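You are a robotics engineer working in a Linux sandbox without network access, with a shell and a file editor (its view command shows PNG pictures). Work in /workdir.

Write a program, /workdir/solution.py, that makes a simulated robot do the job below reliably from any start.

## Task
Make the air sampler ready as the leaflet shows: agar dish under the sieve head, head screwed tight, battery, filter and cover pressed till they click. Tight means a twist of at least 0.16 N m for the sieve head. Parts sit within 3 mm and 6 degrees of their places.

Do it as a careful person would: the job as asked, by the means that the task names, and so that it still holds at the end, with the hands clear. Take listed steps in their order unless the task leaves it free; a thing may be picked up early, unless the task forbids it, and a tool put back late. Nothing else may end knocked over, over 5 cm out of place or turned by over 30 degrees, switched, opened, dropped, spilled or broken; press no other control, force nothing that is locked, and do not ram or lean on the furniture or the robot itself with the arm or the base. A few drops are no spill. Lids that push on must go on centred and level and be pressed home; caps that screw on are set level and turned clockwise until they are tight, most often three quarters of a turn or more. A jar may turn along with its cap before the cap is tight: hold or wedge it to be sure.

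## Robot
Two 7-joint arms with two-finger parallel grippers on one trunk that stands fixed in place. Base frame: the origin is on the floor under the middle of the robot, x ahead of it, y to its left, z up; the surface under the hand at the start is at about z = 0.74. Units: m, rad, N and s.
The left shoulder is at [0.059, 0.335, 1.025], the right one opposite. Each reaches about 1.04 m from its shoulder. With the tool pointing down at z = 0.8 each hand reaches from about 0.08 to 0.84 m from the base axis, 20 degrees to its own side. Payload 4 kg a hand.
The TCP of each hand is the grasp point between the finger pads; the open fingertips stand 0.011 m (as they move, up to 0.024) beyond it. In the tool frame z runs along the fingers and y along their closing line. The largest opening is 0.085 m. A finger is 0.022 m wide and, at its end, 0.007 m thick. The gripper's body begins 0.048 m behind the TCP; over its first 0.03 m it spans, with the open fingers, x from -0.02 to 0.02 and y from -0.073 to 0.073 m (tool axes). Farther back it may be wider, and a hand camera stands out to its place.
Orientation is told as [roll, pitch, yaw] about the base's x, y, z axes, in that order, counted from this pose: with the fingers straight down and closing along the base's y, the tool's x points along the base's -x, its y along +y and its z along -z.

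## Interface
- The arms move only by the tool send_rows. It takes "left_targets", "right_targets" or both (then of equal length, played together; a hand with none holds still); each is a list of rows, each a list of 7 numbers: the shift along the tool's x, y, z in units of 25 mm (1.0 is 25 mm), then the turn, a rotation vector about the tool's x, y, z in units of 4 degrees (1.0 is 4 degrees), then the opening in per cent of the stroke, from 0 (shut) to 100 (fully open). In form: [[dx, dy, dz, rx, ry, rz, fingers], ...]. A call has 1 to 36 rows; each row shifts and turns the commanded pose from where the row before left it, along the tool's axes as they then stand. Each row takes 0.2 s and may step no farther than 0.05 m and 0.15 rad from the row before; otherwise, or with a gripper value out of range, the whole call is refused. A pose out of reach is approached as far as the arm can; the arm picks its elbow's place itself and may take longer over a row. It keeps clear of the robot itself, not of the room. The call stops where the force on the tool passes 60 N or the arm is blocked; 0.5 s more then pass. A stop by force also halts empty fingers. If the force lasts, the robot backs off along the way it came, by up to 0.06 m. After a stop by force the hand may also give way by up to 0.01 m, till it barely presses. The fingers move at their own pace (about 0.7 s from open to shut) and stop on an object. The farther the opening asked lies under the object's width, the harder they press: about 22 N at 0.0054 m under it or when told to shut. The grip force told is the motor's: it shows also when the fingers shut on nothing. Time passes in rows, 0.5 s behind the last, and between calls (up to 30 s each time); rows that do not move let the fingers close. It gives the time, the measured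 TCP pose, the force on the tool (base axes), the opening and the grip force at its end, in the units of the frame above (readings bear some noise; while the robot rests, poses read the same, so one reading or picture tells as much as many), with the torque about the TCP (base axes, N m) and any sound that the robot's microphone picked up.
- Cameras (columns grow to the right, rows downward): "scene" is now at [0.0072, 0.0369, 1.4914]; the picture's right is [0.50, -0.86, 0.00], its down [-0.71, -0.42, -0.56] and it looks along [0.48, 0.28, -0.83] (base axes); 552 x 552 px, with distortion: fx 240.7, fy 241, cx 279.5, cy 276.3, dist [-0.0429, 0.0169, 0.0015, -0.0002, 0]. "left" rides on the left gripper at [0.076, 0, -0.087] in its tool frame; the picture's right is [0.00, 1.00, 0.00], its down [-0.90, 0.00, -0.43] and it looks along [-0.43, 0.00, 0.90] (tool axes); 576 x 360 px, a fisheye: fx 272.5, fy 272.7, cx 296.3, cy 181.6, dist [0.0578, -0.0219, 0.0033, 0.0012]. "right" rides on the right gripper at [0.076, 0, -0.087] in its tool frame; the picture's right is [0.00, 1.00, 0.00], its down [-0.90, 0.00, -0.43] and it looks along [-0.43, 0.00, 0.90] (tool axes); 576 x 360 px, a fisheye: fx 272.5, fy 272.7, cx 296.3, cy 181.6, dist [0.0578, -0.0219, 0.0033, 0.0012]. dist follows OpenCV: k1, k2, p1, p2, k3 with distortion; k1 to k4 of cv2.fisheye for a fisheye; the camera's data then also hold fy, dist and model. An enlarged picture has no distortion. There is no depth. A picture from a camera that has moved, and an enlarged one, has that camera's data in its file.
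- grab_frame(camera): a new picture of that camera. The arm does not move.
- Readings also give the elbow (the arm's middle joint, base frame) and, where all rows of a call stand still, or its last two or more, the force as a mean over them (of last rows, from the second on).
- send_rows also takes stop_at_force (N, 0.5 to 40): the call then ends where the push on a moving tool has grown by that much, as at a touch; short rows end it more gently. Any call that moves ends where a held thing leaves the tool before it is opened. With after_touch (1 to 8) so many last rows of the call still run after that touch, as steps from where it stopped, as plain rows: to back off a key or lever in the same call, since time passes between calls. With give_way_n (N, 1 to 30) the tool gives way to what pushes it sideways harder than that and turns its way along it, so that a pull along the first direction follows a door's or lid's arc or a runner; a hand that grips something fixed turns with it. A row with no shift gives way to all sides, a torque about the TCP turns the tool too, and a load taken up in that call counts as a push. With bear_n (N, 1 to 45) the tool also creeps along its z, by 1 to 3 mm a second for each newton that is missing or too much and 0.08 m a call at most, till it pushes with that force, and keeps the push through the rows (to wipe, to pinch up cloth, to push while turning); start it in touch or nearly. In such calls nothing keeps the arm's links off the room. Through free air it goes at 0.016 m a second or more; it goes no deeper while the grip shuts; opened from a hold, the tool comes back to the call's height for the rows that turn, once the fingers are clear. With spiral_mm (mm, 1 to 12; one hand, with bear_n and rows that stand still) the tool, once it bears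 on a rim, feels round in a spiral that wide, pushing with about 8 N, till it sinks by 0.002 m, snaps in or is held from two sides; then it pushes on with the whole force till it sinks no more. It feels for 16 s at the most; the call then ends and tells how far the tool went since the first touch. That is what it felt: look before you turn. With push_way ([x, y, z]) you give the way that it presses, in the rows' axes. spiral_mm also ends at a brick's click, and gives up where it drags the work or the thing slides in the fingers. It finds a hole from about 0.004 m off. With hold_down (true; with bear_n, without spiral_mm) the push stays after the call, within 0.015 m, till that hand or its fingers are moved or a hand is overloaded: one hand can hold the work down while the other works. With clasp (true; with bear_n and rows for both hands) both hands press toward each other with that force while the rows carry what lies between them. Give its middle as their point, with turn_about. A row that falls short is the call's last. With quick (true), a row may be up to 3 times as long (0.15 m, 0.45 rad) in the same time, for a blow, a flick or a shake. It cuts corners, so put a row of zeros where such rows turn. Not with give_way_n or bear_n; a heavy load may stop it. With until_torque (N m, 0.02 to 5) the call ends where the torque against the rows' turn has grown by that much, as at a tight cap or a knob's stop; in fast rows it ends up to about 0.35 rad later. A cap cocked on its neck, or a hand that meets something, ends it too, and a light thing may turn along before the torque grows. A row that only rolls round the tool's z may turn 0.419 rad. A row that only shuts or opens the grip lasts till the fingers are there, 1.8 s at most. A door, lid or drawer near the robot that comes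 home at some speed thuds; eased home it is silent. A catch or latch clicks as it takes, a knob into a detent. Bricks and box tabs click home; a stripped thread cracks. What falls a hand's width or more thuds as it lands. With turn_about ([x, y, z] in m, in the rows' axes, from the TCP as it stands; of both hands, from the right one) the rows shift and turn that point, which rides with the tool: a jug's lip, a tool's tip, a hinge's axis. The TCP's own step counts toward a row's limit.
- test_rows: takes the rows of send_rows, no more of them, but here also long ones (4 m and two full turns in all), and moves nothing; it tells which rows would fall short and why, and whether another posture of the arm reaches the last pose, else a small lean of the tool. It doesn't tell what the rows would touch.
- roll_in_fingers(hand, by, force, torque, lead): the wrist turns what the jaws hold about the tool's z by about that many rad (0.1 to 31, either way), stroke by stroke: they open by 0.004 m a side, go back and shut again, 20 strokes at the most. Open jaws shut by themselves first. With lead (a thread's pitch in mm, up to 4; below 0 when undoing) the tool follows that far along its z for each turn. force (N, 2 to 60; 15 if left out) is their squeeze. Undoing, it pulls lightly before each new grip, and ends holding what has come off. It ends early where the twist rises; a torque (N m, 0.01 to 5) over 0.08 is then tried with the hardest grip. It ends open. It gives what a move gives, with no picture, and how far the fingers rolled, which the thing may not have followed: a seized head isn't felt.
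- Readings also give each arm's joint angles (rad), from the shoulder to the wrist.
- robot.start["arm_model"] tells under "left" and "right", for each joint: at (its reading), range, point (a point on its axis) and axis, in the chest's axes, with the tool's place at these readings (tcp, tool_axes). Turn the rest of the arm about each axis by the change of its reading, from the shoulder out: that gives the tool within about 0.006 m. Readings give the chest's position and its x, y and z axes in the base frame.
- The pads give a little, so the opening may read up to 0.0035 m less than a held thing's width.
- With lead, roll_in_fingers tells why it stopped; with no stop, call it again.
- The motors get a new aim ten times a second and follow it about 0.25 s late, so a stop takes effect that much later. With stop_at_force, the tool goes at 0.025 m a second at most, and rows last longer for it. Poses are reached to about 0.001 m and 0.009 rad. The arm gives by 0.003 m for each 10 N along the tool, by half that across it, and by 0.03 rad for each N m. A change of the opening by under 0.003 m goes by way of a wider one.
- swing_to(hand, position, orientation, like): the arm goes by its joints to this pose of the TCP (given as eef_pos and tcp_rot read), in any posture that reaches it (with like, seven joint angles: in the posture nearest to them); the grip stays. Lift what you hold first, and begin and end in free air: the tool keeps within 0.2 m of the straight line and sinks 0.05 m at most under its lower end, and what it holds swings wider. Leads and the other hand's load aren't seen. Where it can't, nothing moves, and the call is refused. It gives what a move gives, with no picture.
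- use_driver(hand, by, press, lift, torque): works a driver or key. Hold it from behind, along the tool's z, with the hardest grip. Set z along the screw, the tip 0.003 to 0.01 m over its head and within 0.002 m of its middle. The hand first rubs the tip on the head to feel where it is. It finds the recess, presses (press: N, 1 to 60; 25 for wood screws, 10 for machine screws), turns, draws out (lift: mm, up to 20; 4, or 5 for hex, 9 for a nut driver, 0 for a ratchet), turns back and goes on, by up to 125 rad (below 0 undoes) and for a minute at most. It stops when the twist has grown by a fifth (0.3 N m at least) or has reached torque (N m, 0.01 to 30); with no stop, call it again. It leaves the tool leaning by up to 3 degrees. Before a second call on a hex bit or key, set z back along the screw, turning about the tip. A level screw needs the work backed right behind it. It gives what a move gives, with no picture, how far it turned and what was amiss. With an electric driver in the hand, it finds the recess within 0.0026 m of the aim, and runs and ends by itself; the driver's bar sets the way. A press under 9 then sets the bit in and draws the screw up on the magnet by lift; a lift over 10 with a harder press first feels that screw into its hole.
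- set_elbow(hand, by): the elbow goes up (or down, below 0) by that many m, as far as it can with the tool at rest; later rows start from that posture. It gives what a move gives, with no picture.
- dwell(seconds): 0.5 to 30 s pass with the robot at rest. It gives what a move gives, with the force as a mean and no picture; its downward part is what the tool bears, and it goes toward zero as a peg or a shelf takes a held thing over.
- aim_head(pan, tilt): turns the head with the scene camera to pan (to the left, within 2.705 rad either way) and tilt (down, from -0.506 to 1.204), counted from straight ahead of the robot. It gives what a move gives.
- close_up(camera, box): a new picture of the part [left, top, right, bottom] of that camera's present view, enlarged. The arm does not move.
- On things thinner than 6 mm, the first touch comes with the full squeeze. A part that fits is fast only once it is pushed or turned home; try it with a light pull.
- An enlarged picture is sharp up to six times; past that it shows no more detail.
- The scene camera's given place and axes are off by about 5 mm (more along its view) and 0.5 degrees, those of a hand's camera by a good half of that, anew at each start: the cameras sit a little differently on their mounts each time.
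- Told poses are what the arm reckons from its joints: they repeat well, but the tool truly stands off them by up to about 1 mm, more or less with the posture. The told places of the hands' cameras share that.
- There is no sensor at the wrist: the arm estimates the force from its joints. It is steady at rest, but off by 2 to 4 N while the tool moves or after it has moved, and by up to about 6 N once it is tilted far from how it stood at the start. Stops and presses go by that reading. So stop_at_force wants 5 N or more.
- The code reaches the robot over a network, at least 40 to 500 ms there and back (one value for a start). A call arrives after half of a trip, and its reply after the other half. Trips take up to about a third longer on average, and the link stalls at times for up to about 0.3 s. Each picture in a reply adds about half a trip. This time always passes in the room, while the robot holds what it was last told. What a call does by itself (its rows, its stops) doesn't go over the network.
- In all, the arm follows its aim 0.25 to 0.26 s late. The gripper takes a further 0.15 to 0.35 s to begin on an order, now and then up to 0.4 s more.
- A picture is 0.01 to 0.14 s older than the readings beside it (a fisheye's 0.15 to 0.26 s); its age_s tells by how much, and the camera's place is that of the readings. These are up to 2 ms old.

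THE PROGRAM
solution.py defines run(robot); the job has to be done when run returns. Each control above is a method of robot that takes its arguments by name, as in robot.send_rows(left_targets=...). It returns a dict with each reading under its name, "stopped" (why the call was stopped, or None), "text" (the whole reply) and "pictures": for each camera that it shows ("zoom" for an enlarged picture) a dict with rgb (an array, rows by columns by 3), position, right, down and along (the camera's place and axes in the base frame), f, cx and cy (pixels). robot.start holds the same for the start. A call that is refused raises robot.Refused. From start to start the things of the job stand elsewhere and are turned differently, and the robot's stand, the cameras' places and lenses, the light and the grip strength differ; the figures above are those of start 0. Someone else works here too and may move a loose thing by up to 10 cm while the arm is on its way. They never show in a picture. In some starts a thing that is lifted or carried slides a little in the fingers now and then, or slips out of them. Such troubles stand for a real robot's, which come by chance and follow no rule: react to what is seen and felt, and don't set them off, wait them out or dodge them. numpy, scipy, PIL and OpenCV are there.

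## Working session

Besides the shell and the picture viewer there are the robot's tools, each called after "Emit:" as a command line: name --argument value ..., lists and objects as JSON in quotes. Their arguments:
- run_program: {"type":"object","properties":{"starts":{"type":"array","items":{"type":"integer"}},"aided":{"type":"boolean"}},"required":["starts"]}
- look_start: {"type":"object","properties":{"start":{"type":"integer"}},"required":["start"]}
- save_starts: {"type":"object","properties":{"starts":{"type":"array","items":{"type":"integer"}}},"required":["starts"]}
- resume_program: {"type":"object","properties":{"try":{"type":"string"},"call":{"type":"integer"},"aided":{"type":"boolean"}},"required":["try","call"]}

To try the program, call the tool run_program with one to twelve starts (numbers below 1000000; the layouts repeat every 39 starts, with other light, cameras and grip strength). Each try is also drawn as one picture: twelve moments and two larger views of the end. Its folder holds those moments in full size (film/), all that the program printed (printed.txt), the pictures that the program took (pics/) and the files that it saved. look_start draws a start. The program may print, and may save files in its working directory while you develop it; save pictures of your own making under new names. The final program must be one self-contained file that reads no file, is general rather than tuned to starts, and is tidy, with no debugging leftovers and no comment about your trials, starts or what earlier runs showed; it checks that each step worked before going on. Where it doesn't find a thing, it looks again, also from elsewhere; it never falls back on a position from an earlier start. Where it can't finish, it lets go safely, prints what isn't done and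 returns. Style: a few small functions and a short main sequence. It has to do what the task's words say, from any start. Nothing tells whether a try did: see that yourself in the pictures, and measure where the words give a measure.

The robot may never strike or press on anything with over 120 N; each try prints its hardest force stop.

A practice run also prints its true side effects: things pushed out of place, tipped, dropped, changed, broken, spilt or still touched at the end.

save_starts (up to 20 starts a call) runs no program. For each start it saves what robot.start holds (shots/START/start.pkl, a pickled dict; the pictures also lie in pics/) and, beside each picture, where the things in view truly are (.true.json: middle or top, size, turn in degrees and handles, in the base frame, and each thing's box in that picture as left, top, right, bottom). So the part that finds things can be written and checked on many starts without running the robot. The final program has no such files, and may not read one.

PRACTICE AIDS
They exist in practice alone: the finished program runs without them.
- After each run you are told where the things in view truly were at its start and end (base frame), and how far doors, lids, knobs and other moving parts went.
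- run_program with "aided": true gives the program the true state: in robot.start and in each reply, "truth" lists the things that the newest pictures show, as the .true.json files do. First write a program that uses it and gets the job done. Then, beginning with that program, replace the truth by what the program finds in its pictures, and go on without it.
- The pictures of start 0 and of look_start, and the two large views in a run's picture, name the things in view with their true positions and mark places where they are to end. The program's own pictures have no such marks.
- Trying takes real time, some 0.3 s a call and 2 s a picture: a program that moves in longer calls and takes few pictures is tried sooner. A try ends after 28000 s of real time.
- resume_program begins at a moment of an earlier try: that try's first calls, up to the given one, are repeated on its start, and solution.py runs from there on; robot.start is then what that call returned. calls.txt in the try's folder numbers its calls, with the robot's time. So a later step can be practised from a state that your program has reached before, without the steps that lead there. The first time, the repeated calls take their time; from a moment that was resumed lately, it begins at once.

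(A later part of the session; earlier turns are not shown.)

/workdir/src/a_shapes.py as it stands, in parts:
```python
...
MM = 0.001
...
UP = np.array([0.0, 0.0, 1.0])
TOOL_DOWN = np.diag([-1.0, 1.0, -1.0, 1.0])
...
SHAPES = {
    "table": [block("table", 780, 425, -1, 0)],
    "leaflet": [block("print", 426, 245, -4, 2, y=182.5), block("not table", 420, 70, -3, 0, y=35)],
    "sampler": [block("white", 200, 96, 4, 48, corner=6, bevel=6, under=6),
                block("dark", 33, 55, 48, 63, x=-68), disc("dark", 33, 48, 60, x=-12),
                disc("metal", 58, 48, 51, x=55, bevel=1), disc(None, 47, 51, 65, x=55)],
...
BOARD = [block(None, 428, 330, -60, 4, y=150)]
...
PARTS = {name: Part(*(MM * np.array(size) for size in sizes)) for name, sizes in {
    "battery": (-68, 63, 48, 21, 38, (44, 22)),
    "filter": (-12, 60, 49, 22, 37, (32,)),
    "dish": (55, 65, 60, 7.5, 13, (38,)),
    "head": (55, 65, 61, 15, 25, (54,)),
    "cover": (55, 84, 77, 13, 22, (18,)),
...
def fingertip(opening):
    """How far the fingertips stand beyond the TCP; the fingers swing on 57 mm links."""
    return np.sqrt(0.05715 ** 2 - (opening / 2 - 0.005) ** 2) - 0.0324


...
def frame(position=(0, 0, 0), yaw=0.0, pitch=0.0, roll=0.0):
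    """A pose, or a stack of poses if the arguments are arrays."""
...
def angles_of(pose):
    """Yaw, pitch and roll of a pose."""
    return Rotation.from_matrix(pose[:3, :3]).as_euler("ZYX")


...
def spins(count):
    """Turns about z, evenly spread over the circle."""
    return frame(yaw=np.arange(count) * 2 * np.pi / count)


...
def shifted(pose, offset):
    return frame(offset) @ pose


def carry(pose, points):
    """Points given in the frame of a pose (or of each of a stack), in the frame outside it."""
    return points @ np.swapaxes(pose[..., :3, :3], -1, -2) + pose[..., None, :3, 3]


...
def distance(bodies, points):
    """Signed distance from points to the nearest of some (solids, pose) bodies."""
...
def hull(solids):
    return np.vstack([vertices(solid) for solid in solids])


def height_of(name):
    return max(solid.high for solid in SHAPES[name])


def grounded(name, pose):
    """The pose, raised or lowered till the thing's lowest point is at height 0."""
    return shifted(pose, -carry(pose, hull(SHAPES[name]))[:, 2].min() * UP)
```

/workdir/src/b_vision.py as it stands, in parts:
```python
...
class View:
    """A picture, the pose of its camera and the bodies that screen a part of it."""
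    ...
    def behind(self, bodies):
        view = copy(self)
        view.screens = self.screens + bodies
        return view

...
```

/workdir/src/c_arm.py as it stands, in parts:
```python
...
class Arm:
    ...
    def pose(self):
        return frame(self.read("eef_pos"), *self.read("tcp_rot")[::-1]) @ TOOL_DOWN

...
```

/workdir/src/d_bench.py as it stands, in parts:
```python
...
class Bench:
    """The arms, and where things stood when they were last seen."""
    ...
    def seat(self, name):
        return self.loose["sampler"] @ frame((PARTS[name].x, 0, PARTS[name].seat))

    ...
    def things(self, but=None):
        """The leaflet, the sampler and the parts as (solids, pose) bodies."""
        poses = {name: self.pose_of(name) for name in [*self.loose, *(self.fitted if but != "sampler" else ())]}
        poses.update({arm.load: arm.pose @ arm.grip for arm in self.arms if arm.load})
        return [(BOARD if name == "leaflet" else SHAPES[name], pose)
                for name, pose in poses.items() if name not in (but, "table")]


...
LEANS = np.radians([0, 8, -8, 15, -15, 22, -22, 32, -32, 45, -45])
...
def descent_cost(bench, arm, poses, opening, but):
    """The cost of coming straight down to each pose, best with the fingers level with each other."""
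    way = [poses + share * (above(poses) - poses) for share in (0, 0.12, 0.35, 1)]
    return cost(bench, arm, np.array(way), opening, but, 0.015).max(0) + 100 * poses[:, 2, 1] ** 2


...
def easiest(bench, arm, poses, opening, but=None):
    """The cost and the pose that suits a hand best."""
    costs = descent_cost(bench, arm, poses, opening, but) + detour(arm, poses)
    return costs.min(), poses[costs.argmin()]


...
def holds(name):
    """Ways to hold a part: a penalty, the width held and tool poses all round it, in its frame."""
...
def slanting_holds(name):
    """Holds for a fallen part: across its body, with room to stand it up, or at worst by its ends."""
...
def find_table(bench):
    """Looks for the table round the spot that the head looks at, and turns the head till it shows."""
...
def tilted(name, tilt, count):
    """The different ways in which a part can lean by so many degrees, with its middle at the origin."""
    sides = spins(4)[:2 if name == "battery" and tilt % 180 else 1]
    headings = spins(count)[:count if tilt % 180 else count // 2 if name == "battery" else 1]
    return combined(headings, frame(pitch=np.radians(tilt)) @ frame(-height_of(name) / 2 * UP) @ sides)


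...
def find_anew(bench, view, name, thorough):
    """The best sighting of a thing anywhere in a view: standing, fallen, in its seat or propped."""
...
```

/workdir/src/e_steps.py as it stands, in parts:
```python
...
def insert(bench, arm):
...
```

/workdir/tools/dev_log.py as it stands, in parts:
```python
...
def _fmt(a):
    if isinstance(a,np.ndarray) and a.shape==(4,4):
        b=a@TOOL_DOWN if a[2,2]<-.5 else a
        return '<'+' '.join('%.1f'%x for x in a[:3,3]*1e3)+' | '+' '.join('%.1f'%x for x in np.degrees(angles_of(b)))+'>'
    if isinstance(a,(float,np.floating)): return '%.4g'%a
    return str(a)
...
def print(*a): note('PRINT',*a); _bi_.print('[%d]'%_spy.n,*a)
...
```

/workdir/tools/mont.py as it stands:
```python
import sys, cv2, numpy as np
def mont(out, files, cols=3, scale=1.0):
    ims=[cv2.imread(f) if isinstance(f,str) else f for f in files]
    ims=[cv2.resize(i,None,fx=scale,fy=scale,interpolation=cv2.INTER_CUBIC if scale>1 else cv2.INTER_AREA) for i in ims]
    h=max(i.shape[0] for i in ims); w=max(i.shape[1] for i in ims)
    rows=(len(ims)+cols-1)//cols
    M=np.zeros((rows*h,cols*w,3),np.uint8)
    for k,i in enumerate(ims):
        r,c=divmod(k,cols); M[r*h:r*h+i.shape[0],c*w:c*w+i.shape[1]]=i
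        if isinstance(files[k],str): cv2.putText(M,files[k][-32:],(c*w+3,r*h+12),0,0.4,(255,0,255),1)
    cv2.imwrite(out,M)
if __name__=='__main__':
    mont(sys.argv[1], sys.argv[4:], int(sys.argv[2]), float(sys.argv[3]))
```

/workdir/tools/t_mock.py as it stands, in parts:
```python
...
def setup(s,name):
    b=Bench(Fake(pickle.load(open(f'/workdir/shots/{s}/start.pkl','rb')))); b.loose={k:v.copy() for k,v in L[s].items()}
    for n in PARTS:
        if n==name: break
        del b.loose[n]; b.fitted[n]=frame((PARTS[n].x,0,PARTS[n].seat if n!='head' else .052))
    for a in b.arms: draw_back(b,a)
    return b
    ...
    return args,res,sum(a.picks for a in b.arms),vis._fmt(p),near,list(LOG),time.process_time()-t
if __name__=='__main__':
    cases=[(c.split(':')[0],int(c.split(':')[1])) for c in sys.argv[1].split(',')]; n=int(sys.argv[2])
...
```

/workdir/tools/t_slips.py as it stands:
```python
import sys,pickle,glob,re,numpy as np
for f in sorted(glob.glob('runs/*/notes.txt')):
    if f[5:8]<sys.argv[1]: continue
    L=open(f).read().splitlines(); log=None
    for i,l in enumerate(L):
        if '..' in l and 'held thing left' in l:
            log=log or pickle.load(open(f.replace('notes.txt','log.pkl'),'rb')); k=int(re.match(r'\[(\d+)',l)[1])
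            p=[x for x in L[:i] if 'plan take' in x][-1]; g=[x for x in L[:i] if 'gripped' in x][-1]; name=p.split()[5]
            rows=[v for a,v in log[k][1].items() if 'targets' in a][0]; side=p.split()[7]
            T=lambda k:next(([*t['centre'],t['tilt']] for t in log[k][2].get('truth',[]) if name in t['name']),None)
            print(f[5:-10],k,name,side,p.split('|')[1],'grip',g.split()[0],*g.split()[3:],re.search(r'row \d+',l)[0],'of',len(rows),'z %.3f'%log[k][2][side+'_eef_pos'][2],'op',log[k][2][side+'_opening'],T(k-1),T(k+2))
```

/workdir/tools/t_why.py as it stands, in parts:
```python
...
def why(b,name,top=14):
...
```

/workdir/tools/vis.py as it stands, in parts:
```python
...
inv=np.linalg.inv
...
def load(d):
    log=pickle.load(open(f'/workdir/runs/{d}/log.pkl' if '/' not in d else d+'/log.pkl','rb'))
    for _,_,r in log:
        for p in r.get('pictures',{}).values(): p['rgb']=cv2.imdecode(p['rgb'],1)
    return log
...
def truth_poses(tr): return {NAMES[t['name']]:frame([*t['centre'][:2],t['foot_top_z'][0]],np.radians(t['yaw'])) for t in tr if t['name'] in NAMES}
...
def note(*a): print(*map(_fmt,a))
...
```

```bash
cd /workdir && python3 - <<'E'
import sys; sys.path.insert(0,'tools')
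from vis import *
L=pickle.load(open('tools/layouts.pkl','rb'))
print(type(L))
for s in range(20): note(s,L[s]['table'],inv(L[s]['table'])@L[s]['leaflet'],inv(L[s]['table'])@L[s]['sampler'])
E
python3 tools/t_slips.py 015 | cut -c1-250
```

```text
<class 'dict'>
0 <472.2 366.7 740.0 | -89.9 0.0 0.0> <24.8 84.8 0.0 | -0.1 -0.0 75.0> <51.6 -30.3 0.0 | 23.9 0.0 -0.0>
1 <423.3 417.9 740.0 | -90.2 0.0 -0.0> <24.5 83.8 0.0 | -0.8 -0.0 75.0> <12.1 -59.2 0.0 | 21.2 -0.0 0.0>
2 <455.1 360.6 740.0 | -90.6 -0.0 0.0> <-8.4 94.9 -0.0 | -0.4 0.0 75.0> <-14.9 -48.2 0.0 | 119.6 0.0 0.0>
3 <413.0 352.8 740.0 | -89.7 -0.0 -0.0> <-39.7 77.2 0.0 | 1.7 0.0 75.0> <35.4 -68.2 0.0 | 57.7 0.0 0.0>
4 <697.1 -27.9 740.0 | -135.5 0.0 -0.0> <-62.7 67.7 0.0 | 0.5 -0.0 75.0> <39.0 -74.6 0.0 | -112.5 0.0 0.0>
5 <505.8 313.2 740.0 | -90.5 -0.0 -0.0> <2.4 98.2 0.0 | 0.5 0.0 75.0> <33.0 -96.6 0.0 | 177.5 -0.0 -0.0>
6 <640.5 -60.8 740.0 | -135.2 -0.0 -0.0> <-0.6 108.4 0.0 | 0.2 0.0 75.0> <36.4 37.4 0.0 | 4.2 0.0 0.0>
7 <645.8 -137.4 740.0 | -135.0 -0.0 -0.0> <-32.7 80.4 0.0 | 5.0 0.0 75.0> <9.5 -59.6 0.0 | -135.0 -0.0 -0.0>
8 <649.1 -70.0 740.0 | -135.2 -0.0 -0.0> <-1.0 95.8 0.0 | 0.2 0.0 75.0> <-4.0 -25.6 0.0 | -31.8 0.0 -0.0>
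9 <656.4 72.6 740.0 | -134.9 0.0 0.0> <5.8 91.8 -0.0 | -0.1 -0.0 75.0> <-40.3 -35.1 -0.0 | 141.9 0.0 0.0>
10 <617.3 40.0 740.0 | -135.6 -0.0 0.0> <107.0 68.6 0.0 | -1.4 0.0 75.0> <-186.8 -102.7 0.0 | 161.6 -0.0 0.0>
11 <411.0 362.4 740.0 | -89.8 0.0 0.0> <2.7 94.0 -0.0 | -0.2 -0.0 75.0> <-15.7 -6.9 -0.0 | 20.8 -0.0 -0.0>
12 <447.2 318.3 740.0 | -90.5 -0.0 -0.0> <13.3 108.0 0.0 | 1.5 0.0 75.0> <-47.6 -14.6 0.0 | -35.5 0.0 -0.0>
13 <619.5 27.6 740.0 | -135.7 -0.0 0.0> <-3.8 86.1 0.0 | 0.7 0.0 75.0> <-106.7 -2.6 0.0 | -8.3 0.0 -0.0>
14 <398.8 316.8 740.0 | -90.8 -0.0 -0.0> <-7.5 95.1 0.0 | 0.8 0.0 75.0> <-88.1 -81.0 0.0 | -0.2 0.0 0.0>
15 <651.0 -70.1 740.0 | -134.7 0.0 -0.0> <-22.8 93.0 0.0 | -0.3 -0.0 75.0> <151.0 -44.9 0.0 | -73.3 0.0 0.0>
16 <654.2 -73.9 740.0 | -134.9 0.0 -0.0> <0.4 89.4 0.0 | -0.1 -0.0 75.0> <-2.7 -69.4 0.0 | 64.9 -0.0 0.0>
17 <613.6 -24.8 740.0 | -135.1 -0.0 0.0> <6.0 103.3 0.0 | 0.1 0.0 75.0> <-106.9 -6.1 0.0 | -162.9 -0.0 0.0>
18 <522.0 307.0 740.0 | -89.5 -0.0 -0.0> <5.7 71.0 0.0 | 2.5 0.0 75.0> <26.3 -72.3 0.0 | 66.5 0.0 0.0>
19 <616.6 31.5 740.0 | -135.7 -0.0 0.0> <19.1 91.1 0.0 | 1.7 0.0 75.0> <-246.1 -53.9 0.0 | -85.3 -0.0 -0.0>
015_start7 28 battery left  133.2 15.0 -0.0> 0.044 grip [27 0.0441 26.8 row 5 of 5 z 0.905 op 0.0357 [0.702, 0.067, 0.765, 0] [0.699, 0.068, 0.765, 0]
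015_start7 38 battery left  135.0 15.0 0.0> 0.044 grip [37 0.0441 26.7 row 5 of 5 z 0.906 op 0.0357 [0.699, 0.068, 0.765, 0] [0.704, 0.058, 0.765, 0]
017_start16 78 head right  -89.9 -45.1 -0.0> 0.0546 grip [77 0.0548 30.9 row 6 of 6 z 0.899 op 0.0459 [0.492, -0.224, 0.756, 180] [0.478, -0.226, 0.756, 180]
019_start17 25 battery left  -150.7 0.0 0.0> 0.044 grip [24 0.0441 31.3 row 5 of 5 z 0.906 op 0.0365 [0.664, 0.24, 0.765, 0] [0.664, 0.24, 0.765, 0]
019_start17 35 battery left  -151.1 0.0 0.0> 0.044 grip [34 0.0441 31.2 row 5 of 5 z 0.906 op 0.0361 [0.664, 0.239, 0.765, 0] [0.664, 0.24, 0.765, 0]
019_start17 45 battery left  -153.3 0.0 0.0> 0.044 grip [44 0.0441 30.9 row 5 of 5 z 0.905 op 0.0365 [0.664, 0.239, 0.765, 0] [0.76, 0.251, 0.751, 90]
019_start17 68 battery left  30.0 0.1 -0.0> 0.044 grip [67 0.0441 31.4 row 5 of 5 z 0.905 op 0.0365 [0.447, -0.058, 0.765, 0] [0.532, -0.104, 0.751, 90]
020_start17 42 filter left  -120.1 8.0 -0.0> 0.032 grip [41 0.0312 31.1 row 5 of 5 z 0.906 op 0.0239 [0.461, 0.035, 0.765, 0] [0.462, 0.036, 0.764, 0]
020_start17 111 head left  44.6 -45.1 0.4> 0.054 grip [110 0.0547 30.9 row 6 of 6 z 0.900 op 0.049 [0.516, -0.036, 0.767, 90] [0.527, -0.029, 0.756, 0]
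021_start17 27 battery left  -151.1 0.0 0.0> 0.044 grip [25 0.0441 31.1 row 7 of 8 z 0.905 op 0.0365 [0.663, 0.238, 0.888, 0] [0.644, 0.167, 0.751, 90]
021_start17 38 battery left  -94.8 -10.0 0.0> 0.044 grip [36 0.0441 31.7 row 7 of 15 z 0.905 op 0.0365 [0.645, 0.168, 0.889, 90] [0.638, 0.166, 0.751, 90]
021_start17 64 battery left  150.3 14.8 0.2> 0.022 grip [62 0.022 31.4 row 7 of 7 z 0.906 op 0.0144 [0.563, -0.061, 0.882, 0] [0.684, 0.013, 0.765, 0]
021_start17 247 cover left  174.0 14.9 -0.0> 0.018 grip [245 0.0175 21.6 row 12 of 13 z 0.905 op 0.0099 [0.451, -0.004, 0.874, 0] [0.602, 0.209, 0.753, 0]
021_start18 45 filter left  160.1 -0.0 -0.0> 0.032 grip [43 0.0315 17.1 row 10 of 10 z 0.903 op 0.0271 [0.469, 0.57, 0.885, 0] [0.472, 0.506, 0.756, 90]
021_start18 64 filter left  94.9 36.0 0.0> 0.0319 grip [63 0.0313 17.0 row 6 of 6 z 0.905 op 0.0244 [0.472, 0.506, 0.756, 90] [0.467, 0.601, 0.764, 180]
021_start18 87 filter left  112.1 -35.4 -12.3> 0.0319 grip [86 0.0315 21.1 row 6 of 6 z 0.905 op 0.0244 [0.531, 0.584, 0.756, 90] [0.54, 0.535, 0.764, 180]
021_start18 227 cover left  -146.2 -0.0 -0.0> 0.018 grip [225 0.0177 14.1 row 9 of 9 z 0.904 op 0.0099 [0.368, 0.016, 0.881, 0] [0.439, 0.102, 0.753, 0]
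021_start19 27 battery left  96.2 22.0 -0.0> 0.044 grip [25 0.044 20.5 row 9 of 10 z 0.905 op 0.0364 [0.57, 0.01, 0.886, 0] [0.598, -0.019, 0.751, 90]
021_start19 176 cover left  -160.1 -0.0 -0.0> 0.018 grip [174 0.018 14.6 row 11 of 17 z 0.904 op 0.0096 [0.336, -0.033, 0.878, 0] [0.469, 0.013, 0.753, 0]
021_start40 46 filter left  110.4 -0.0 -0.0> 0.032 grip [44 0.0317 35.0 row 2 of 8 z 0.905 op 0.0271 [0.565, 0.644, 0.775, 164] [0.549, 0.644, 0.764, 180]
021_start40 56 filter left  -69.9 -45.0 0.0> 0.0319 grip [55 0.0317 34.4 row 6 of 6 z 0.906 op 0.024 [0.549, 0.644, 0.765, 180] [0.47, 0.84, 0.756, 90]
024_start48 26 battery left  -142.6 22.0 0.0> 0.022 grip [25 0.022 27.3 row 5 of 5 z 0.905 op 0.014 [0.805, 0.356, 0.765, 0] [0.793, 0.398, 0.751, 90]
025_start48 26 battery left  -142.7 22.0 0.0> 0.022 0.038 grip [25 0.022 27.6 row 5 of 5 z 0.905 op 0.0144 [0.805, 0.355, 0.765, 0] [0.805, 0.354, 0.765, 0]
025_start57 78 head left  159.8 -0.0 0.0> 0.054 0.07 grip [77 0.0544 42.8 row 6 of 6 z 0.905 op 0.0464 [0.486, 0.117, 0.756, 0] [0.48, 0.153, 0.756, 0]
025_start58 153 cover left  -159.8 0.0 0.0> 0.018 0.034 grip [151 0.018 30.5 row 8 of 17 z 0.905 op 0.0092 [0.337, -0.033, 0.88, 0] [0.38, -0.022, 0.753, 0]
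025_start84 62 filter left  170.1 15.0 0.0> 0.032 0.048 grip [61 0.0311 26.2 row 5 of 5 z 0.905 op 0.0245 [0.631, 0.125, 0.765, 0] [0.534, 0.4, 0.016, 90]
026_start81 26 battery left  -121.7 -15.0 0.0> 0.044 0.06 grip [25 0.0439 26.5 row 5 of 5 z 0.906 op 0.0363 [0.306, 0.491, 0.765, 0] [0.306, 0.491, 0.765, 0]
026_start83 29 battery left  -107.3 0.0 0.0> 0.022 0.038 grip [27 0.022 28.7 row 1 of 12 z 0.904 op 0.0144 [0.512, 0.537, 0.78, 0] [0.506, 0.533, 0.765, 0]
027_start117 80 head left  150.0 -15.0 0.0> 0.054 0.07 grip [79 0.0547 16.6 row 6 of 6 z 0.903 op 0.0463 [0.306, 0.316, 0.756, 0] [0.279, 0.282, 0.756, 0]
027_start121 26 battery left  137.9 15.0 0.0> 0.044 0.06 grip [25 0.0439 32.8 row 5 of 5 z 0.904 op 0.036 [0.711, 0.099, 0.766, 0] [0.713, 0.089, 0.765, 0]
027_start121 55 filter left  159.7 15.0 -0.0> 0.032 0.048 grip [53 0.0312 26.0 row 5 of 5 z 0.905 op 0.0235 [0.762, 0.076, 0.882, 0] [0.77, -0.013, 0.764, 180]
```

```bash
cd /workdir && cat > tools/mk_layouts2.py <<'E'
import sys,os; sys.path.insert(0,'tools')
import vis; from vis import *
from PIL import Image
L=pickle.load(open('/workdir/tools/layouts.pkl','rb'))
class R(Fake):
    def grab_frame(s,camera): return s.start
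for s in range(20,39):
    st=pickle.load(open(f'/workdir/shots/{s}/start.pkl','rb')); b=Bench(R(st))
    tb=find_table(b); tb=frame([*tb[:2,3],.74],angles_of(tb)[0])
    tr=[t for c in('scene','left','right') for t in json.load(open(f'/workdir/shots/{s}/pics/000_{c}.true.json'))['things']]
    P=truth_poses(tr); t=[t for t in tr if t['name']=='leaflet']
    if t: P['leaflet']=frame([*t[0]['centre'][:2],.74],np.radians(t[0]['yaw']))@frame((0,-.059,0),roll=np.radians(75))
    else: P['leaflet']=tb@frame((0,.09,0),roll=np.radians(75))
    P['table']=tb
    missing=[n for n in ['sampler',*PARTS] if n not in P]
    note(s,missing,bool(t),inv(tb)@P['leaflet'])
    if not missing: L[s]=P
pickle.dump(L,open('/workdir/tools/layouts.pkl','wb')); print(sorted(L))
E
python3 tools/mk_layouts2.py 2>&1 | grep -v ^table
```

```text
20 [] True <15.8 101.7 0.0 | 0.6 0.0 75.0>
21 [] True <63.9 74.0 0.0 | 0.0 0.0 75.0>
22 [] True <0.4 86.9 0.0 | 0.6 -0.0 75.0>
23 [] True <-124.4 65.0 0.0 | -3.2 0.0 75.0>
24 [] True <-10.8 94.7 0.0 | 0.8 0.0 75.0>
25 [] True <-88.1 80.8 0.0 | 1.9 0.0 75.0>
26 [] True <0.8 90.3 0.0 | 0.5 0.0 75.0>
27 [] True <-7.1 94.5 0.0 | 0.8 0.0 75.0>
28 [] True <-53.1 72.0 0.0 | -0.5 0.0 75.0>
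29 [] True <4.2 88.7 0.0 | 1.0 0.0 75.0>
30 [] True <-13.5 81.5 0.0 | -0.1 0.0 75.0>
31 [] True <-53.7 63.3 0.0 | 0.2 0.0 75.0>
32 [] True <-74.2 83.5 0.0 | 2.0 0.0 75.0>
33 [] True <11.5 88.8 0.0 | -2.0 0.0 75.0>
34 [] True <-59.1 83.8 0.0 | -0.1 0.0 75.0>
35 [] True <9.9 98.1 0.0 | -0.1 0.0 75.0>
36 [] True <-8.0 86.4 0.0 | 1.1 -0.0 75.0>
37 [] True <13.2 83.7 0.0 | 1.9 0.0 75.0>
38 [] True <23.0 74.4 0.0 | 0.4 0.0 75.0>
[0, 1, 2, 3, 4, 5, 6, 7, 8, 9, 10, 11, 12, 13, 14, 15, 16, 17, 18, 19, 20, 21, 22, 23, 24, 25, 26, 27, 28, 29, 30, 31, 32, 33, 34, 35, 36, 37, 38]
```

```bash
cd /workdir && cat > tmp/q.py <<'E'
import sys; sys.path.insert(0,'tools')
from t_mock import *
from t_why import why
from PIL import Image
b=setup(34,'battery')
pic=json.load(open('runs/029_start34/pics/112_zoom.json')); pic['rgb']=np.array(Image.open('runs/029_start34/pics/112_zoom.png').convert('RGB'))
v=View(pic)
s=find_anew(b,v.behind(b.things('battery')),'battery',True)
print(vis._fmt(s.pose),s.support, (s.pose@[0,0,.025,1])*1e3)
b.loose['battery']=shifted(s.pose,np.array([.696,.041,.751])-(s.pose@[0,0,.02535,1])[:3])
T=inv(b.loose['table'])
for n in b.loose: print(n,vis._fmt(T@b.loose[n]))
print([carry(T,a.shoulder[None]) for a in b.arms])
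why(b,'battery',25)
pickle.dump(b.loose,open('tmp/l34.pkl','wb'))
E
python3 tmp/q.py
```

```text
<718.9 58.8 751.2 | -12.9 90.0 131.5> 0.975 [ 698.56   44.2   751.2  1000.  ]
sampler <79.9 -9.9 0.0 | 8.9 0.0 0.0>
dish <150.8 -152.3 0.0 | -152.1 0.0 0.0>
battery <-91.0 50.2 11.0 | 123.1 90.0 131.5>
filter <-61.5 -97.0 0.0 | -166.1 0.0 0.0>
head <256.4 11.3 0.0 | -146.1 0.0 0.0>
cover <309.2 -103.8 0.0 | -18.1 0.0 0.0>
leaflet <-59.1 83.8 0.0 | -0.1 0.0 75.0>
table <0.0 0.0 0.0 | 0.0 0.0 0.0>
[array([[ 0.19, -0.6 ,  0.28]]), array([[ 0.65, -0.13,  0.28]])]Traceback (most recent call last):
  File "/workdir/tmp/q.py", line 14, in <module>
    why(b,'battery',25)
    ~~~^^^^^^^^^^^^^^^^
  File "/workdir/tools/t_why.py", line 17, in why
    rows.append((bad,arm.side,round(width,3),_fmt(p),strain[:,i].round(2),arm.joints_for(p)[3:],lab[j],w,round(room[j,w,i]*1e3,1),c[ball]*1e3))
                                             ^^^^
NameError: name '_fmt' is not defined
```

```bash
cd /workdir && sed -i 's/^from vis import \*$/from vis import *\nfrom vis import _fmt/' tools/t_why.py && python3 tmp/q.py | tail -26; sed -n '/^def pick_up/,/^def insert/p' src/e_steps.py
```

```text
[array([[ 0.19, -0.6 ,  0.28]]), array([[ 0.65, -0.13,  0.28]])]
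left 0.051 <692.4 46.0 767.9 | 125.7 20.0 -0.0> [0. 0. 0. 0.] [ 1.22 -0.33  0.65  0.85] sampler 0 -2.9 [ -4.    51.35 -36.78]
left 0.051 <690.8 48.3 766.6 | 125.7 30.0 -0.0> [0. 0. 0. 0.] [ 1.42 -0.79  0.45  1.33] sampler 0 -7.6 [ -4.    51.35 -36.78]
left 0.044 <693.6 39.3 767.4 | -144.3 36.0 0.0> [0. 0. 0. 0.] [ 1.11  0.8   0.91 -1.82] leaflet 0 -12.3 [ -4.    48.   -35.01]
left 0.044 <692.2 38.3 766.4 | -144.3 45.0 0.0> [0.2  0.16 0.09 0.  ] [ 1.15  1.01  0.95 -2.04] leaflet 0 -12.8 [ -4.    48.   -35.01]
left 0.044 <697.4 42.0 767.3 | -144.3 15.0 0.0> [0.19 0.2  0.24 0.47] [ 0.9   0.28  1.02 -1.29] leaflet 0 -13.3 [  4.    48.   -35.01]
right 0.044 <697.4 42.0 767.3 | -144.3 15.0 0.0> [0.13 0.15 0.19 0.41] [ 0.93 -0.04  0.84  0.13] leaflet 0 -13.3 [  4.    48.   -35.01]
left 0.044 <697.4 42.0 767.3 | 35.7 -15.0 -0.0> [0.19 0.2  0.24 0.47] [0.9  0.28 1.02 1.85] leaflet 0 -13.3 [ -4.   -48.   -35.01]
left 0.044 <693.6 39.3 767.4 | 35.7 -36.0 -0.0> [0. 0. 0. 0.] [1.11 0.8  0.91 1.33] sampler 0 -13.3 [  82.    0. -102.]
left 0.051 <689.3 50.4 764.8 | 125.7 40.0 -0.0> [0.24 0.18 0.08 0.  ] [ 1.56 -1.48  0.44  2.07] sampler 0 -13.6 [ -4.    51.35 -36.78]
left 0.044 <680.5 29.9 757.4 | -144.3 45.0 0.0> [0.24 0.21 0.13 0.  ] [ 1.16  1.02  0.96 -2.07] sampler 0 -14.5 [  0. -50. -75.]
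left 0.051 <694.2 43.5 768.7 | 125.7 10.0 -0.0> [0.05 0.06 0.11 0.33] [ 0.97 -0.12  0.94  0.63] leaflet 0 -15.1 [  82.    0. -102.]
left 0.051 <688.0 52.2 762.6 | 125.7 50.0 -0.0> [0.97 0.9  0.75 0.26] [ 1.67 -1.94  0.61  2.58] sampler 0 -16.4 [ -4.    51.35 -36.78]
right 0.044 <693.6 39.3 767.4 | -144.3 36.0 0.0> [1.15 1.07 0.9  0.28] [ 1.46 -0.78  0.1   0.88] leaflet 0 -12.3 [ -4.    48.   -35.01]
right 0.044 <693.6 39.3 767.4 | 35.7 -36.0 -0.0> [1.15 1.07 1.03 1.35] [ 1.46 -0.78  0.1  -2.26] sampler 0 -13.3 [  82.    0. -102.]
right 0.044 <692.2 38.3 766.4 | -144.3 45.0 0.0> [1.38 1.31 1.14 1.15] [ 1.61 -2.76  0.26  2.87] leaflet 0 -12.8 [ -4.    48.   -35.01]
right 0.051 <692.4 46.0 767.9 | 125.7 20.0 -0.0> [1.7  1.82 1.82 1.82] [ 0.07  0.35  1.6  -1.62] sampler 0 -2.9 [ -4.    51.35 -36.78]
right 0.044 <680.5 29.9 757.4 | -144.3 45.0 0.0> [1.47 1.41 1.26 1.17] [ 1.66 -2.81  0.31  2.93] sampler 0 -14.5 [  0. -50. -75.]
right 0.044 <697.4 42.0 767.3 | 35.7 -15.0 -0.0> [1.59 1.6  1.6  1.61] [ 0.93 -0.04  0.84 -3.02] leaflet 0 -13.3 [ -4.   -48.   -35.01]
right 0.051 <690.8 48.3 766.6 | 125.7 30.0 -0.0> [1.82 1.82 1.82 1.82] [ 0.    0.52  1.65 -1.68] sampler 0 -7.6 [ -4.    51.35 -36.78]
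left 0.044 <692.2 38.3 766.4 | 35.7 -45.0 -0.0> [0. 0. 0. 0.] [1.15 1.01 0.95 1.1 ] sampler 0 -34.4 [  82.    0. -102.]
right 0.051 <689.3 50.4 764.8 | 125.7 40.0 -0.0> [1.82 1.82 1.82 1.82] [ 0.    0.69  1.67 -1.74] sampler 0 -13.6 [ -4.    51.35 -36.78]
right 0.051 <694.2 43.5 768.7 | 125.7 10.0 -0.0> [1.66 1.82 1.82 1.82] [ 0.09  0.17  1.58 -1.55] leaflet 0 -15.1 [  82.    0. -102.]
right 0.051 <688.0 52.2 762.6 | 125.7 50.0 -0.0> [1.82 1.82 1.82 1.82] [ 0.    0.85  1.7  -1.79] sampler 0 -16.4 [ -4.    51.35 -36.78]
left 0.044 <680.5 29.9 757.4 | 35.7 -45.0 -0.0> [0. 0. 0. 0.] [1.16 1.02 0.96 1.07] sampler 0 -41.2 [  82.    0. -102.]
left 0.044 <702.3 45.6 766.7 | -144.3 -10.0 0.0> [1.51 1.59 1.82 1.82] [ 0.17 -0.14  1.63 -0.98] leaflet 0 -16.7 [  4.    48.   -35.01]
def pick_up(bench, name):
    """Lifts a part, if possible in a hold in which the same hand can put it in."""
    def plan():
        options = []
        for arm, (penalty, width, tools) in product(bench.arms, [*holds(name), *slanting_holds(name)]):
            putting, _ = easiest(bench, arm, bench.seat(name) @ tools, width + 0.008, name)
            regripping = 12 if lets_stand(tools[0], width) else 35
            for cramped, opening in ((0, width + 0.016), (2, width + 0.007)):
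                taking, pose = easiest(bench, arm, bench.loose[name] @ tools, opening, name)
                options.append((penalty + cramped + taking + min(putting, regripping), arm, pose, width, opening))
        return cheapest(options, f"take the {name}")

    arm, pose, width, opening = hover(bench, name, plan)
    arm.jaws = opening
    arm.move(shifted(pose, 0.05 * UP))
    pose = confirm(bench, arm.look(NEAR), name) @ pose
    arm.approach(pose)
    note("at", arm.pose, (arm.pose - pose)[:3, 3] * 1e3)
    arm.close_on(width, 0.008)
    arm.load, arm.grip = name, inv(arm.pose) @ bench.loose.pop(name)
    arm.grip[1, 3] = -arm.grip[1, 2] * height_of(name) / 2
    arm.move(above(arm.pose))
    return arm


def measure_load(arm, view):
    """Finds how the held part lies in the fingers now: as it did, unless slid or swung fits better."""
    def borne_out(result):
        return result[1] * len(match_outline(view, solids, result[0], SPANS[-1])[0])

    tool, solids = arm.pose, SHAPES[arm.load]
    slides = frame(grid([-0.004, 0, 0.004], [0], np.arange(0, 0.013, 0.003)))
    swings = combined(slides[1::2], frame(pitch=np.array([-0.2, 0.2])))
    pose, support = refit(view, solids, tool @ arm.grip, SLID, tool)
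    for changes, slack, good_enough in ((slides, SLID, 0.85), (slides, SWUNG, 0.78), (swings, SWUNG, 0.6)):
        if support < good_enough:
            other = max((fit(view, solids, guess, slack, tool) for guess in tool @ changes @ arm.grip), key=borne_out)
            if other[1] > support + 0.05 and borne_out(other) > 1.1 * borne_out((pose, support)):
                pose, support = other
    note("  load", support, pose, miss(arm.load, pose), "slid", inv(tool) @ pose @ inv(arm.grip))
    if support < 0.4:
        raise Trouble(f"the {arm.load} is not seen in the fingers")
    arm.grip = inv(tool) @ pose


def let_go(arm):
    arm.set_jaws(arm.read("opening") + 0.008)
    arm.load = None
    arm.move(above(arm.pose))


def set_down(bench, arm):
    """Puts the held part on a free spot near both arms: upright if it can, else ready to be stood up."""
    def plan():
        spots = carry(bench.loose["table"], grid(np.arange(-0.3, 0.31, 0.04), np.arange(-0.11, 0.1, 0.03)))
        crowding = ramp(distance(bench.things(name), spots + 0.01 * UP), 0.07, 0.04)
        ranks = (10 * crowding + 3 * np.linalg.norm(spots[:, :2] - [0.45, 0], axis=1))[crowding < 1].repeat(24)
        places = combined(frame(spots[crowding < 1]), spins(24))
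        next_hold = places @ frame(0.03 * UP, pitch=np.pi / 4) @ TOOL_DOWN
        standing_up = np.min([descent_cost(bench, hand, next_hold, 0.06, name) for hand in bench.arms], 0)
        options = []
        for tilt in (0, 45, 60, 141) if name == "cover" else (0, 90, 180):
            turns = frame(pitch=np.radians(tilt)) @ rolls(name)
            rest = grounded(name, turns[(turns @ inv(arm.grip))[:, 2, 2].argmin()])
            poses = places @ rest @ inv(arm.grip)
            costs = (ranks + tilt + bool(tilt) * standing_up.clip(0, 20) + detour(arm, poses)
                     + descent_cost(bench, arm, poses, arm.read("opening") + 0.008, name))
            options.append((costs.min(), arm, poses[costs.argmin()]))
        return cheapest(options, f"set the {name} down")

    name = arm.load
    _, pose = hover(bench, None, plan)
    arm.move(shifted(pose, 0.025 * UP))
    arm.feel(shifted(pose, -MM * UP), 6, 0.002)
    note("set down", (arm.pose - pose)[:3, 3] * 1e3, arm.read("force"))
    bench.loose[name] = arm.pose @ arm.grip
    let_go(arm)


def placing(bench, arm):
    """The cost and the tool pose of the easiest way to have the held part in its seat."""
    poses = bench.seat(arm.load) @ symmetries(arm.load) @ inv(arm.grip)
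    return easiest(bench, arm, poses, arm.read("opening") + 0.008, arm.load)


def fetch(bench, name):
    """Gets a part into a hand that can put it in; a fallen or far one is set down and taken anew."""
    for _ in range(4):
        arm = pick_up(bench, name)
        if np.isfinite(placing(bench, arm)[0]):
            return arm
        set_down(bench, arm)
    raise Trouble(f"no hand can hold the {name} so that it goes in")


def insert(bench, arm):
```

```bash
cd /workdir && cat > tools/t_cramp.py <<'E'
from t_mock import *
def feasible(b,name):
    for arm,(pen,width,tools) in product(b.arms,[*holds(name),*slanting_holds(name)]):
        if np.isfinite(easiest(b,arm,b.loose[name]@tools,width+.007,name)[0]): return True
    return False
def job3(args):
    s,name,tilt,n=args; rng=np.random.default_rng(s+tilt); b=setup(s,name); p0=b.loose[name][:3,3]; p1=b.seat(name)[:3,3]*[1,1,0]+[0,0,.74]; out=[]
    T=tilted(name,tilt,72)
    for k in range(n):
        while True:
            base=p0+(p1-p0)*max(rng.uniform(-1,1),0)
            p=shifted(grounded(name,T[rng.integers(len(T))]),base+[*rng.normal(0,.055,2),0])
            loc=(inv(b.loose['table'])@p@frame(height_of(name)/2*UP))[:3,3]
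            lf=(inv(b.loose['leaflet'])@p)[:3,3]
            if lf[2]<0 and abs(lf[0])<.21: continue
            if distance(b.things(name),carry(p,hull(SHAPES[name]))).min()>.0 and distance(b.things(name),carry(p,np.array([[0,0,height_of(name)/2]]))).min()>.011 and abs(loc[0])<.38 and abs(loc[1])<.2: break
        b.loose[name]=p
        out.append((s,name,tilt,p,feasible(b,name)))
    return out
if __name__=='__main__':
    cases=[(c.split(':')[0],int(c.split(':')[1])) for c in sys.argv[1].split(',')]; n=int(sys.argv[2])
    R=sum(Pool(2).map(job3,[(s,name,t,n) for name,t in cases for s in range(39)],1),[])
    pickle.dump(R,open('/workdir/tmp/cramp.pkl','wb'))
    for c in cases:
        Q=[r for r in R if r[1:3]==c]; print(c,'blocked',sum(not r[4] for r in Q),'of',len(Q))
        for s,name,t,p,ok in [r for r in Q if not r[4]][:6]:
            H=carry(p,hull(SHAPES[name])); later=list(PARTS)[list(PARTS).index(name)+1:]
            near=sorted((round(distance([(BOARD if n=='leaflet' else SHAPES[n],L[s][n])],H).min()*1e3),n) for n in ['leaflet','sampler']+later)[:2]
            print('    ',s,vis._fmt(p),near)
E
cd tools && time python3 t_cramp.py battery:90,filter:90,dish:0,dish:180,head:0,head:90,head:180,cover:0,cover:141,battery:0,filter:0,filter:180 10
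```

```text
('battery', 90) blocked 9 of 390
     7 <656.5 -32.4 751.2 | -30.0 90.0 0.0> [(1, 'sampler'), (57, 'filter')]
     15 <670.3 -150.7 751.2 | -170.0 90.0 0.0> [(1, 'leaflet'), (7, 'sampler')]
     21 <798.7 27.9 751.2 | 60.0 90.0 0.0> [(32, 'leaflet'), (60, 'filter')]
     21 <841.3 79.4 751.2 | 65.0 90.0 0.0> [(74, 'filter'), (98, 'leaflet')]
     24 <667.8 206.0 751.2 | 50.0 90.0 0.0> [(8, 'filter'), (25, 'sampler')]
     28 <699.2 80.3 762.2 | 55.0 0.0 90.0> [(7, 'sampler'), (62, 'filter')]
('filter', 90) blocked 11 of 390
     8 <875.9 37.2 755.9 | 100.0 90.0 0.0> [(21, 'leaflet'), (140, 'sampler')]
     8 <920.3 74.5 755.9 | 70.0 90.0 0.0> [(77, 'leaflet'), (201, 'sampler')]
     8 <850.1 30.9 755.9 | -5.0 90.0 0.0> [(2, 'leaflet'), (126, 'sampler')]
     10 <792.0 22.7 755.9 | 25.0 90.0 0.0> [(5, 'leaflet'), (185, 'sampler')]
     10 <813.9 98.5 755.9 | -110.0 90.0 0.0> [(24, 'leaflet'), (136, 'sampler')]
     27 <697.4 60.4 755.9 | -85.0 90.0 0.0> [(4, 'sampler'), (8, 'leaflet')]
('dish', 0) blocked 3 of 390
     25 <660.4 -384.5 740.0 | 0.0 0.0 0.0> [(21, 'leaflet'), (174, 'sampler')]
     25 <591.5 -481.2 740.0 | 0.0 0.0 0.0> [(136, 'leaflet'), (248, 'cover')]
     33 <536.8 -179.2 740.0 | 0.0 0.0 0.0> [(8, 'leaflet'), (13, 'head')]
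('dish', 180) blocked 13 of 390
     3 <452.9 236.0 755.1 | 0.0 0.0 0.0> [(15, 'sampler'), (19, 'leaflet')]
     3 <458.3 238.9 755.1 | 0.0 0.0 0.0> [(14, 'leaflet'), (18, 'sampler')]
     3 <440.3 239.4 755.1 | 0.0 0.0 0.0> [(3, 'sampler'), (31, 'leaflet')]
     4 <635.0 -357.2 755.1 | 0.0 0.0 0.0> [(117, 'leaflet'), (158, 'head')]
     21 <631.3 -147.6 755.1 | 0.0 0.0 0.0> [(7, 'leaflet'), (11, 'sampler')]
     25 <650.5 -370.0 755.1 | 0.0 0.0 0.0> [(11, 'leaflet'), (160, 'sampler')]
('head', 0) blocked 0 of 390
('head', 90) blocked 4 of 390
     22 <534.6 -402.9 767.3 | 80.0 90.0 0.0> [(72, 'leaflet'), (193, 'sampler')]
     26 <570.1 -68.0 767.3 | -55.0 90.0 0.0> [(5, 'sampler'), (16, 'leaflet')]
     33 <536.8 -197.3 767.3 | -65.0 90.0 0.0> [(25, 'leaflet'), (142, 'cover')]
     33 <522.1 -204.6 767.3 | -75.0 90.0 0.0> [(37, 'leaflet'), (147, 'cover')]
('head', 180) blocked 5 of 390
     5 <484.9 235.0 772.2 | 0.0 0.0 0.0> [(3, 'sampler'), (56, 'cover')]
     22 <521.2 -182.8 772.2 | 0.0 0.0 0.0> [(1, 'sampler'), (25, 'leaflet')]
     33 <483.4 -273.9 772.2 | 0.0 0.0 0.0> [(107, 'leaflet'), (185, 'cover')]
     33 <726.2 247.2 772.2 | 0.0 0.0 0.0> [(6, 'sampler'), (77, 'leaflet')]
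     33 <533.8 -190.4 772.2 | 0.0 0.0 0.0> [(10, 'leaflet'), (109, 'cover')]
('cover', 0) blocked 0 of 390
('cover', 141) blocked 4 of 390
     10 <761.6 195.8 766.6 | 155.0 -39.0 0.0> [(0, 'sampler'), (104, 'leaflet')]
     32 <590.3 221.4 766.6 | 90.0 -39.0 -0.0> [(28, 'leaflet'), (173, 'sampler')]
     32 <588.1 48.5 766.6 | -125.0 -39.0 0.0> [(201, 'leaflet'), (314, 'sampler')]
     32 <597.0 233.2 766.6 | 35.0 -39.0 0.0> [(22, 'leaflet'), (172, 'sampler')]
('battery', 0) blocked 3 of 390
     4 <539.3 0.7 740.0 | 165.0 0.0 0.0> [(1, 'sampler'), (117, 'head')]
     4 <705.0 -35.2 740.0 | 40.0 0.0 0.0> [(4, 'sampler'), (30, 'leaflet')]
     12 <335.5 341.5 740.0 | 130.0 0.0 0.0> [(0, 'sampler'), (155, 'cover')]
('filter', 0) blocked 4 of 390
     10 <817.4 13.8 740.0 | 0.0 0.0 0.0> [(6, 'leaflet'), (204, 'sampler')]
     14 <587.2 556.2 740.0 | 0.0 0.0 0.0> [(10, 'leaflet'), (210, 'sampler')]
     28 <784.4 12.0 740.0 | 0.0 0.0 0.0> [(3, 'sampler'), (26, 'leaflet')]
     28 <759.3 -45.6 740.0 | 0.0 0.0 0.0> [(3, 'leaflet'), (7, 'sampler')]
('filter', 180) blocked 15 of 390
     6 <705.9 -8.8 789.0 | 0.0 0.0 0.0> [(5, 'sampler'), (77, 'leaflet')]
     7 <687.4 -62.7 789.0 | 0.0 0.0 0.0> [(26, 'sampler'), (77, 'leaflet')]
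     7 <671.7 -87.4 789.0 | 0.0 0.0 0.0> [(11, 'sampler'), (73, 'leaflet')]
     11 <443.2 476.0 789.0 | 0.0 0.0 0.0> [(8, 'sampler'), (41, 'leaflet')]
     21 <581.7 -177.9 789.0 | 0.0 0.0 0.0> [(13, 'sampler'), (22, 'leaflet')]
     23 <584.5 -243.5 789.0 | 0.0 0.0 0.0> [(5, 'leaflet'), (21, 'sampler')]
real	1m31.849s
user	3m0.982s
sys	0m0.580s
```

```bash
cd /workdir && cat > tools/t_drag.py <<'E'
from t_cramp import *
def touches(point):
    for lean in LEANS:
        yield 2*abs(lean), frame(point)@spins(24)@frame(pitch=lean)@TOOL_DOWN@frame((0.01*np.sign(lean),0,-fingertip(0)))
def dplan(bench,name,length=.05):
    points=carry(bench.loose[name],hull(SHAPES[name])); top=points[points[:,2]>points[:,2].max()-.0003].mean(0)
    options=[]
    for way in length*spins(16)[:,:3,0]:
        room=distance(bench.things(name),points+np.linspace(0,way,6)[:,None]).min(1)
        loc=carry(inv(bench.loose['table']),(top+way)[None])[0]
        if room.min()>min(room[0],.004)-MM and loc[1]>-.17:
            options.append((3*np.linalg.norm((top+way)[:2]-[.45,0])-10*min(room[-1],.06),way))
    for c,way in sorted(options,key=lambda o:o[0]):
        best=[]
        for arm,(pen,poses) in product(bench.arms,touches(top)):
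            cs=descent_cost(bench,arm,poses,0,name)+descent_cost(bench,arm,shifted(poses,way),0,name)+pen
            best.append((cs.min(),poses[cs.argmin()]))
        b=min(best,key=lambda x:x[0])
        if np.isfinite(b[0]): return way,b[1]
    return None,len(options)
def job4(r):
    s,name,t,p,_=r; b=setup(s,name); b.loose[name]=p
    tilt=False
    for arm,(pen,width,tools) in product(b.arms,[*holds(name),*slanting_holds(name)]):
        tip=frame(fingertip(width)*UP)
        for roll in(-.26,.26):
            if np.isfinite(easiest(b,arm,shifted(p@tools@tip@frame(roll=roll)@inv(tip),.002*UP),width+.009,name)[0]): tilt=True
    res='no'
    for k in range(3):
        way,x=dplan(b,name)
        if way is None: res='none%d/%d'%(k,x); break
        b.loose[name]=shifted(b.loose[name],way)
        if feasible(b,name): res='drag%d'%(k+1); break
    return s,name,t,tilt,res
if __name__=='__main__':
    R=Pool(2).map(job4,[r for r in pickle.load(open('/workdir/tmp/cramp.pkl','rb')) if not r[4]],1)
    for c in dict.fromkeys(r[1:3] for r in R): print(c,' '.join('%d:%s%s'%(r[0],'T' if r[3] else '',r[4]) for r in R if r[1:3]==c))
    print(len(R),'tilt',sum(r[3] for r in R),'drag',sum('drag' in r[4] for r in R))
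E
cd tools && time python3 t_drag.py
```

```text
('battery', 90) 7:drag1 15:drag1 21:Tdrag2 21:Tno 24:Tdrag1 28:Tdrag1 36:Tdrag1 36:Tdrag1 37:no
('filter', 90) 8:Tdrag1 8:Tdrag2 8:drag1 10:drag1 10:Tdrag1 27:Tdrag1 28:Tdrag1 29:Tdrag1 32:Tdrag1 36:Tdrag3 38:Tdrag1
('dish', 0) 25:none0/13 25:none0/16 33:drag1
('dish', 180) 3:Tdrag1 3:drag1 3:drag1 4:none0/16 21:drag2 25:Tnone0/11 30:drag1 30:drag1 32:drag1 33:drag1 33:drag1 33:drag1 35:drag1
('head', 90) 22:none0/16 26:Tdrag1 33:drag1 33:Tdrag1
('head', 180) 5:drag1 22:Tdrag1 33:Tdrag1 33:drag1 33:Tdrag1
('cover', 141) 10:Tdrag1 32:none0/13 32:drag1 32:none0/13
('battery', 0) 4:Tdrag1 4:drag1 12:drag1
('filter', 0) 10:none0/10 14:none0/12 28:Tdrag1 28:Tdrag1
('filter', 180) 6:Tdrag1 7:Tdrag1 7:drag1 11:no 21:drag1 23:Tdrag1 25:Tdrag1 27:Tdrag1 27:Tdrag1 30:drag1 30:drag1 30:drag1 32:drag3 32:drag1 36:Tnone0/16
71 tilt 33 drag 58
real	0m23.724s
user	0m45.885s
sys	0m0.110s
```

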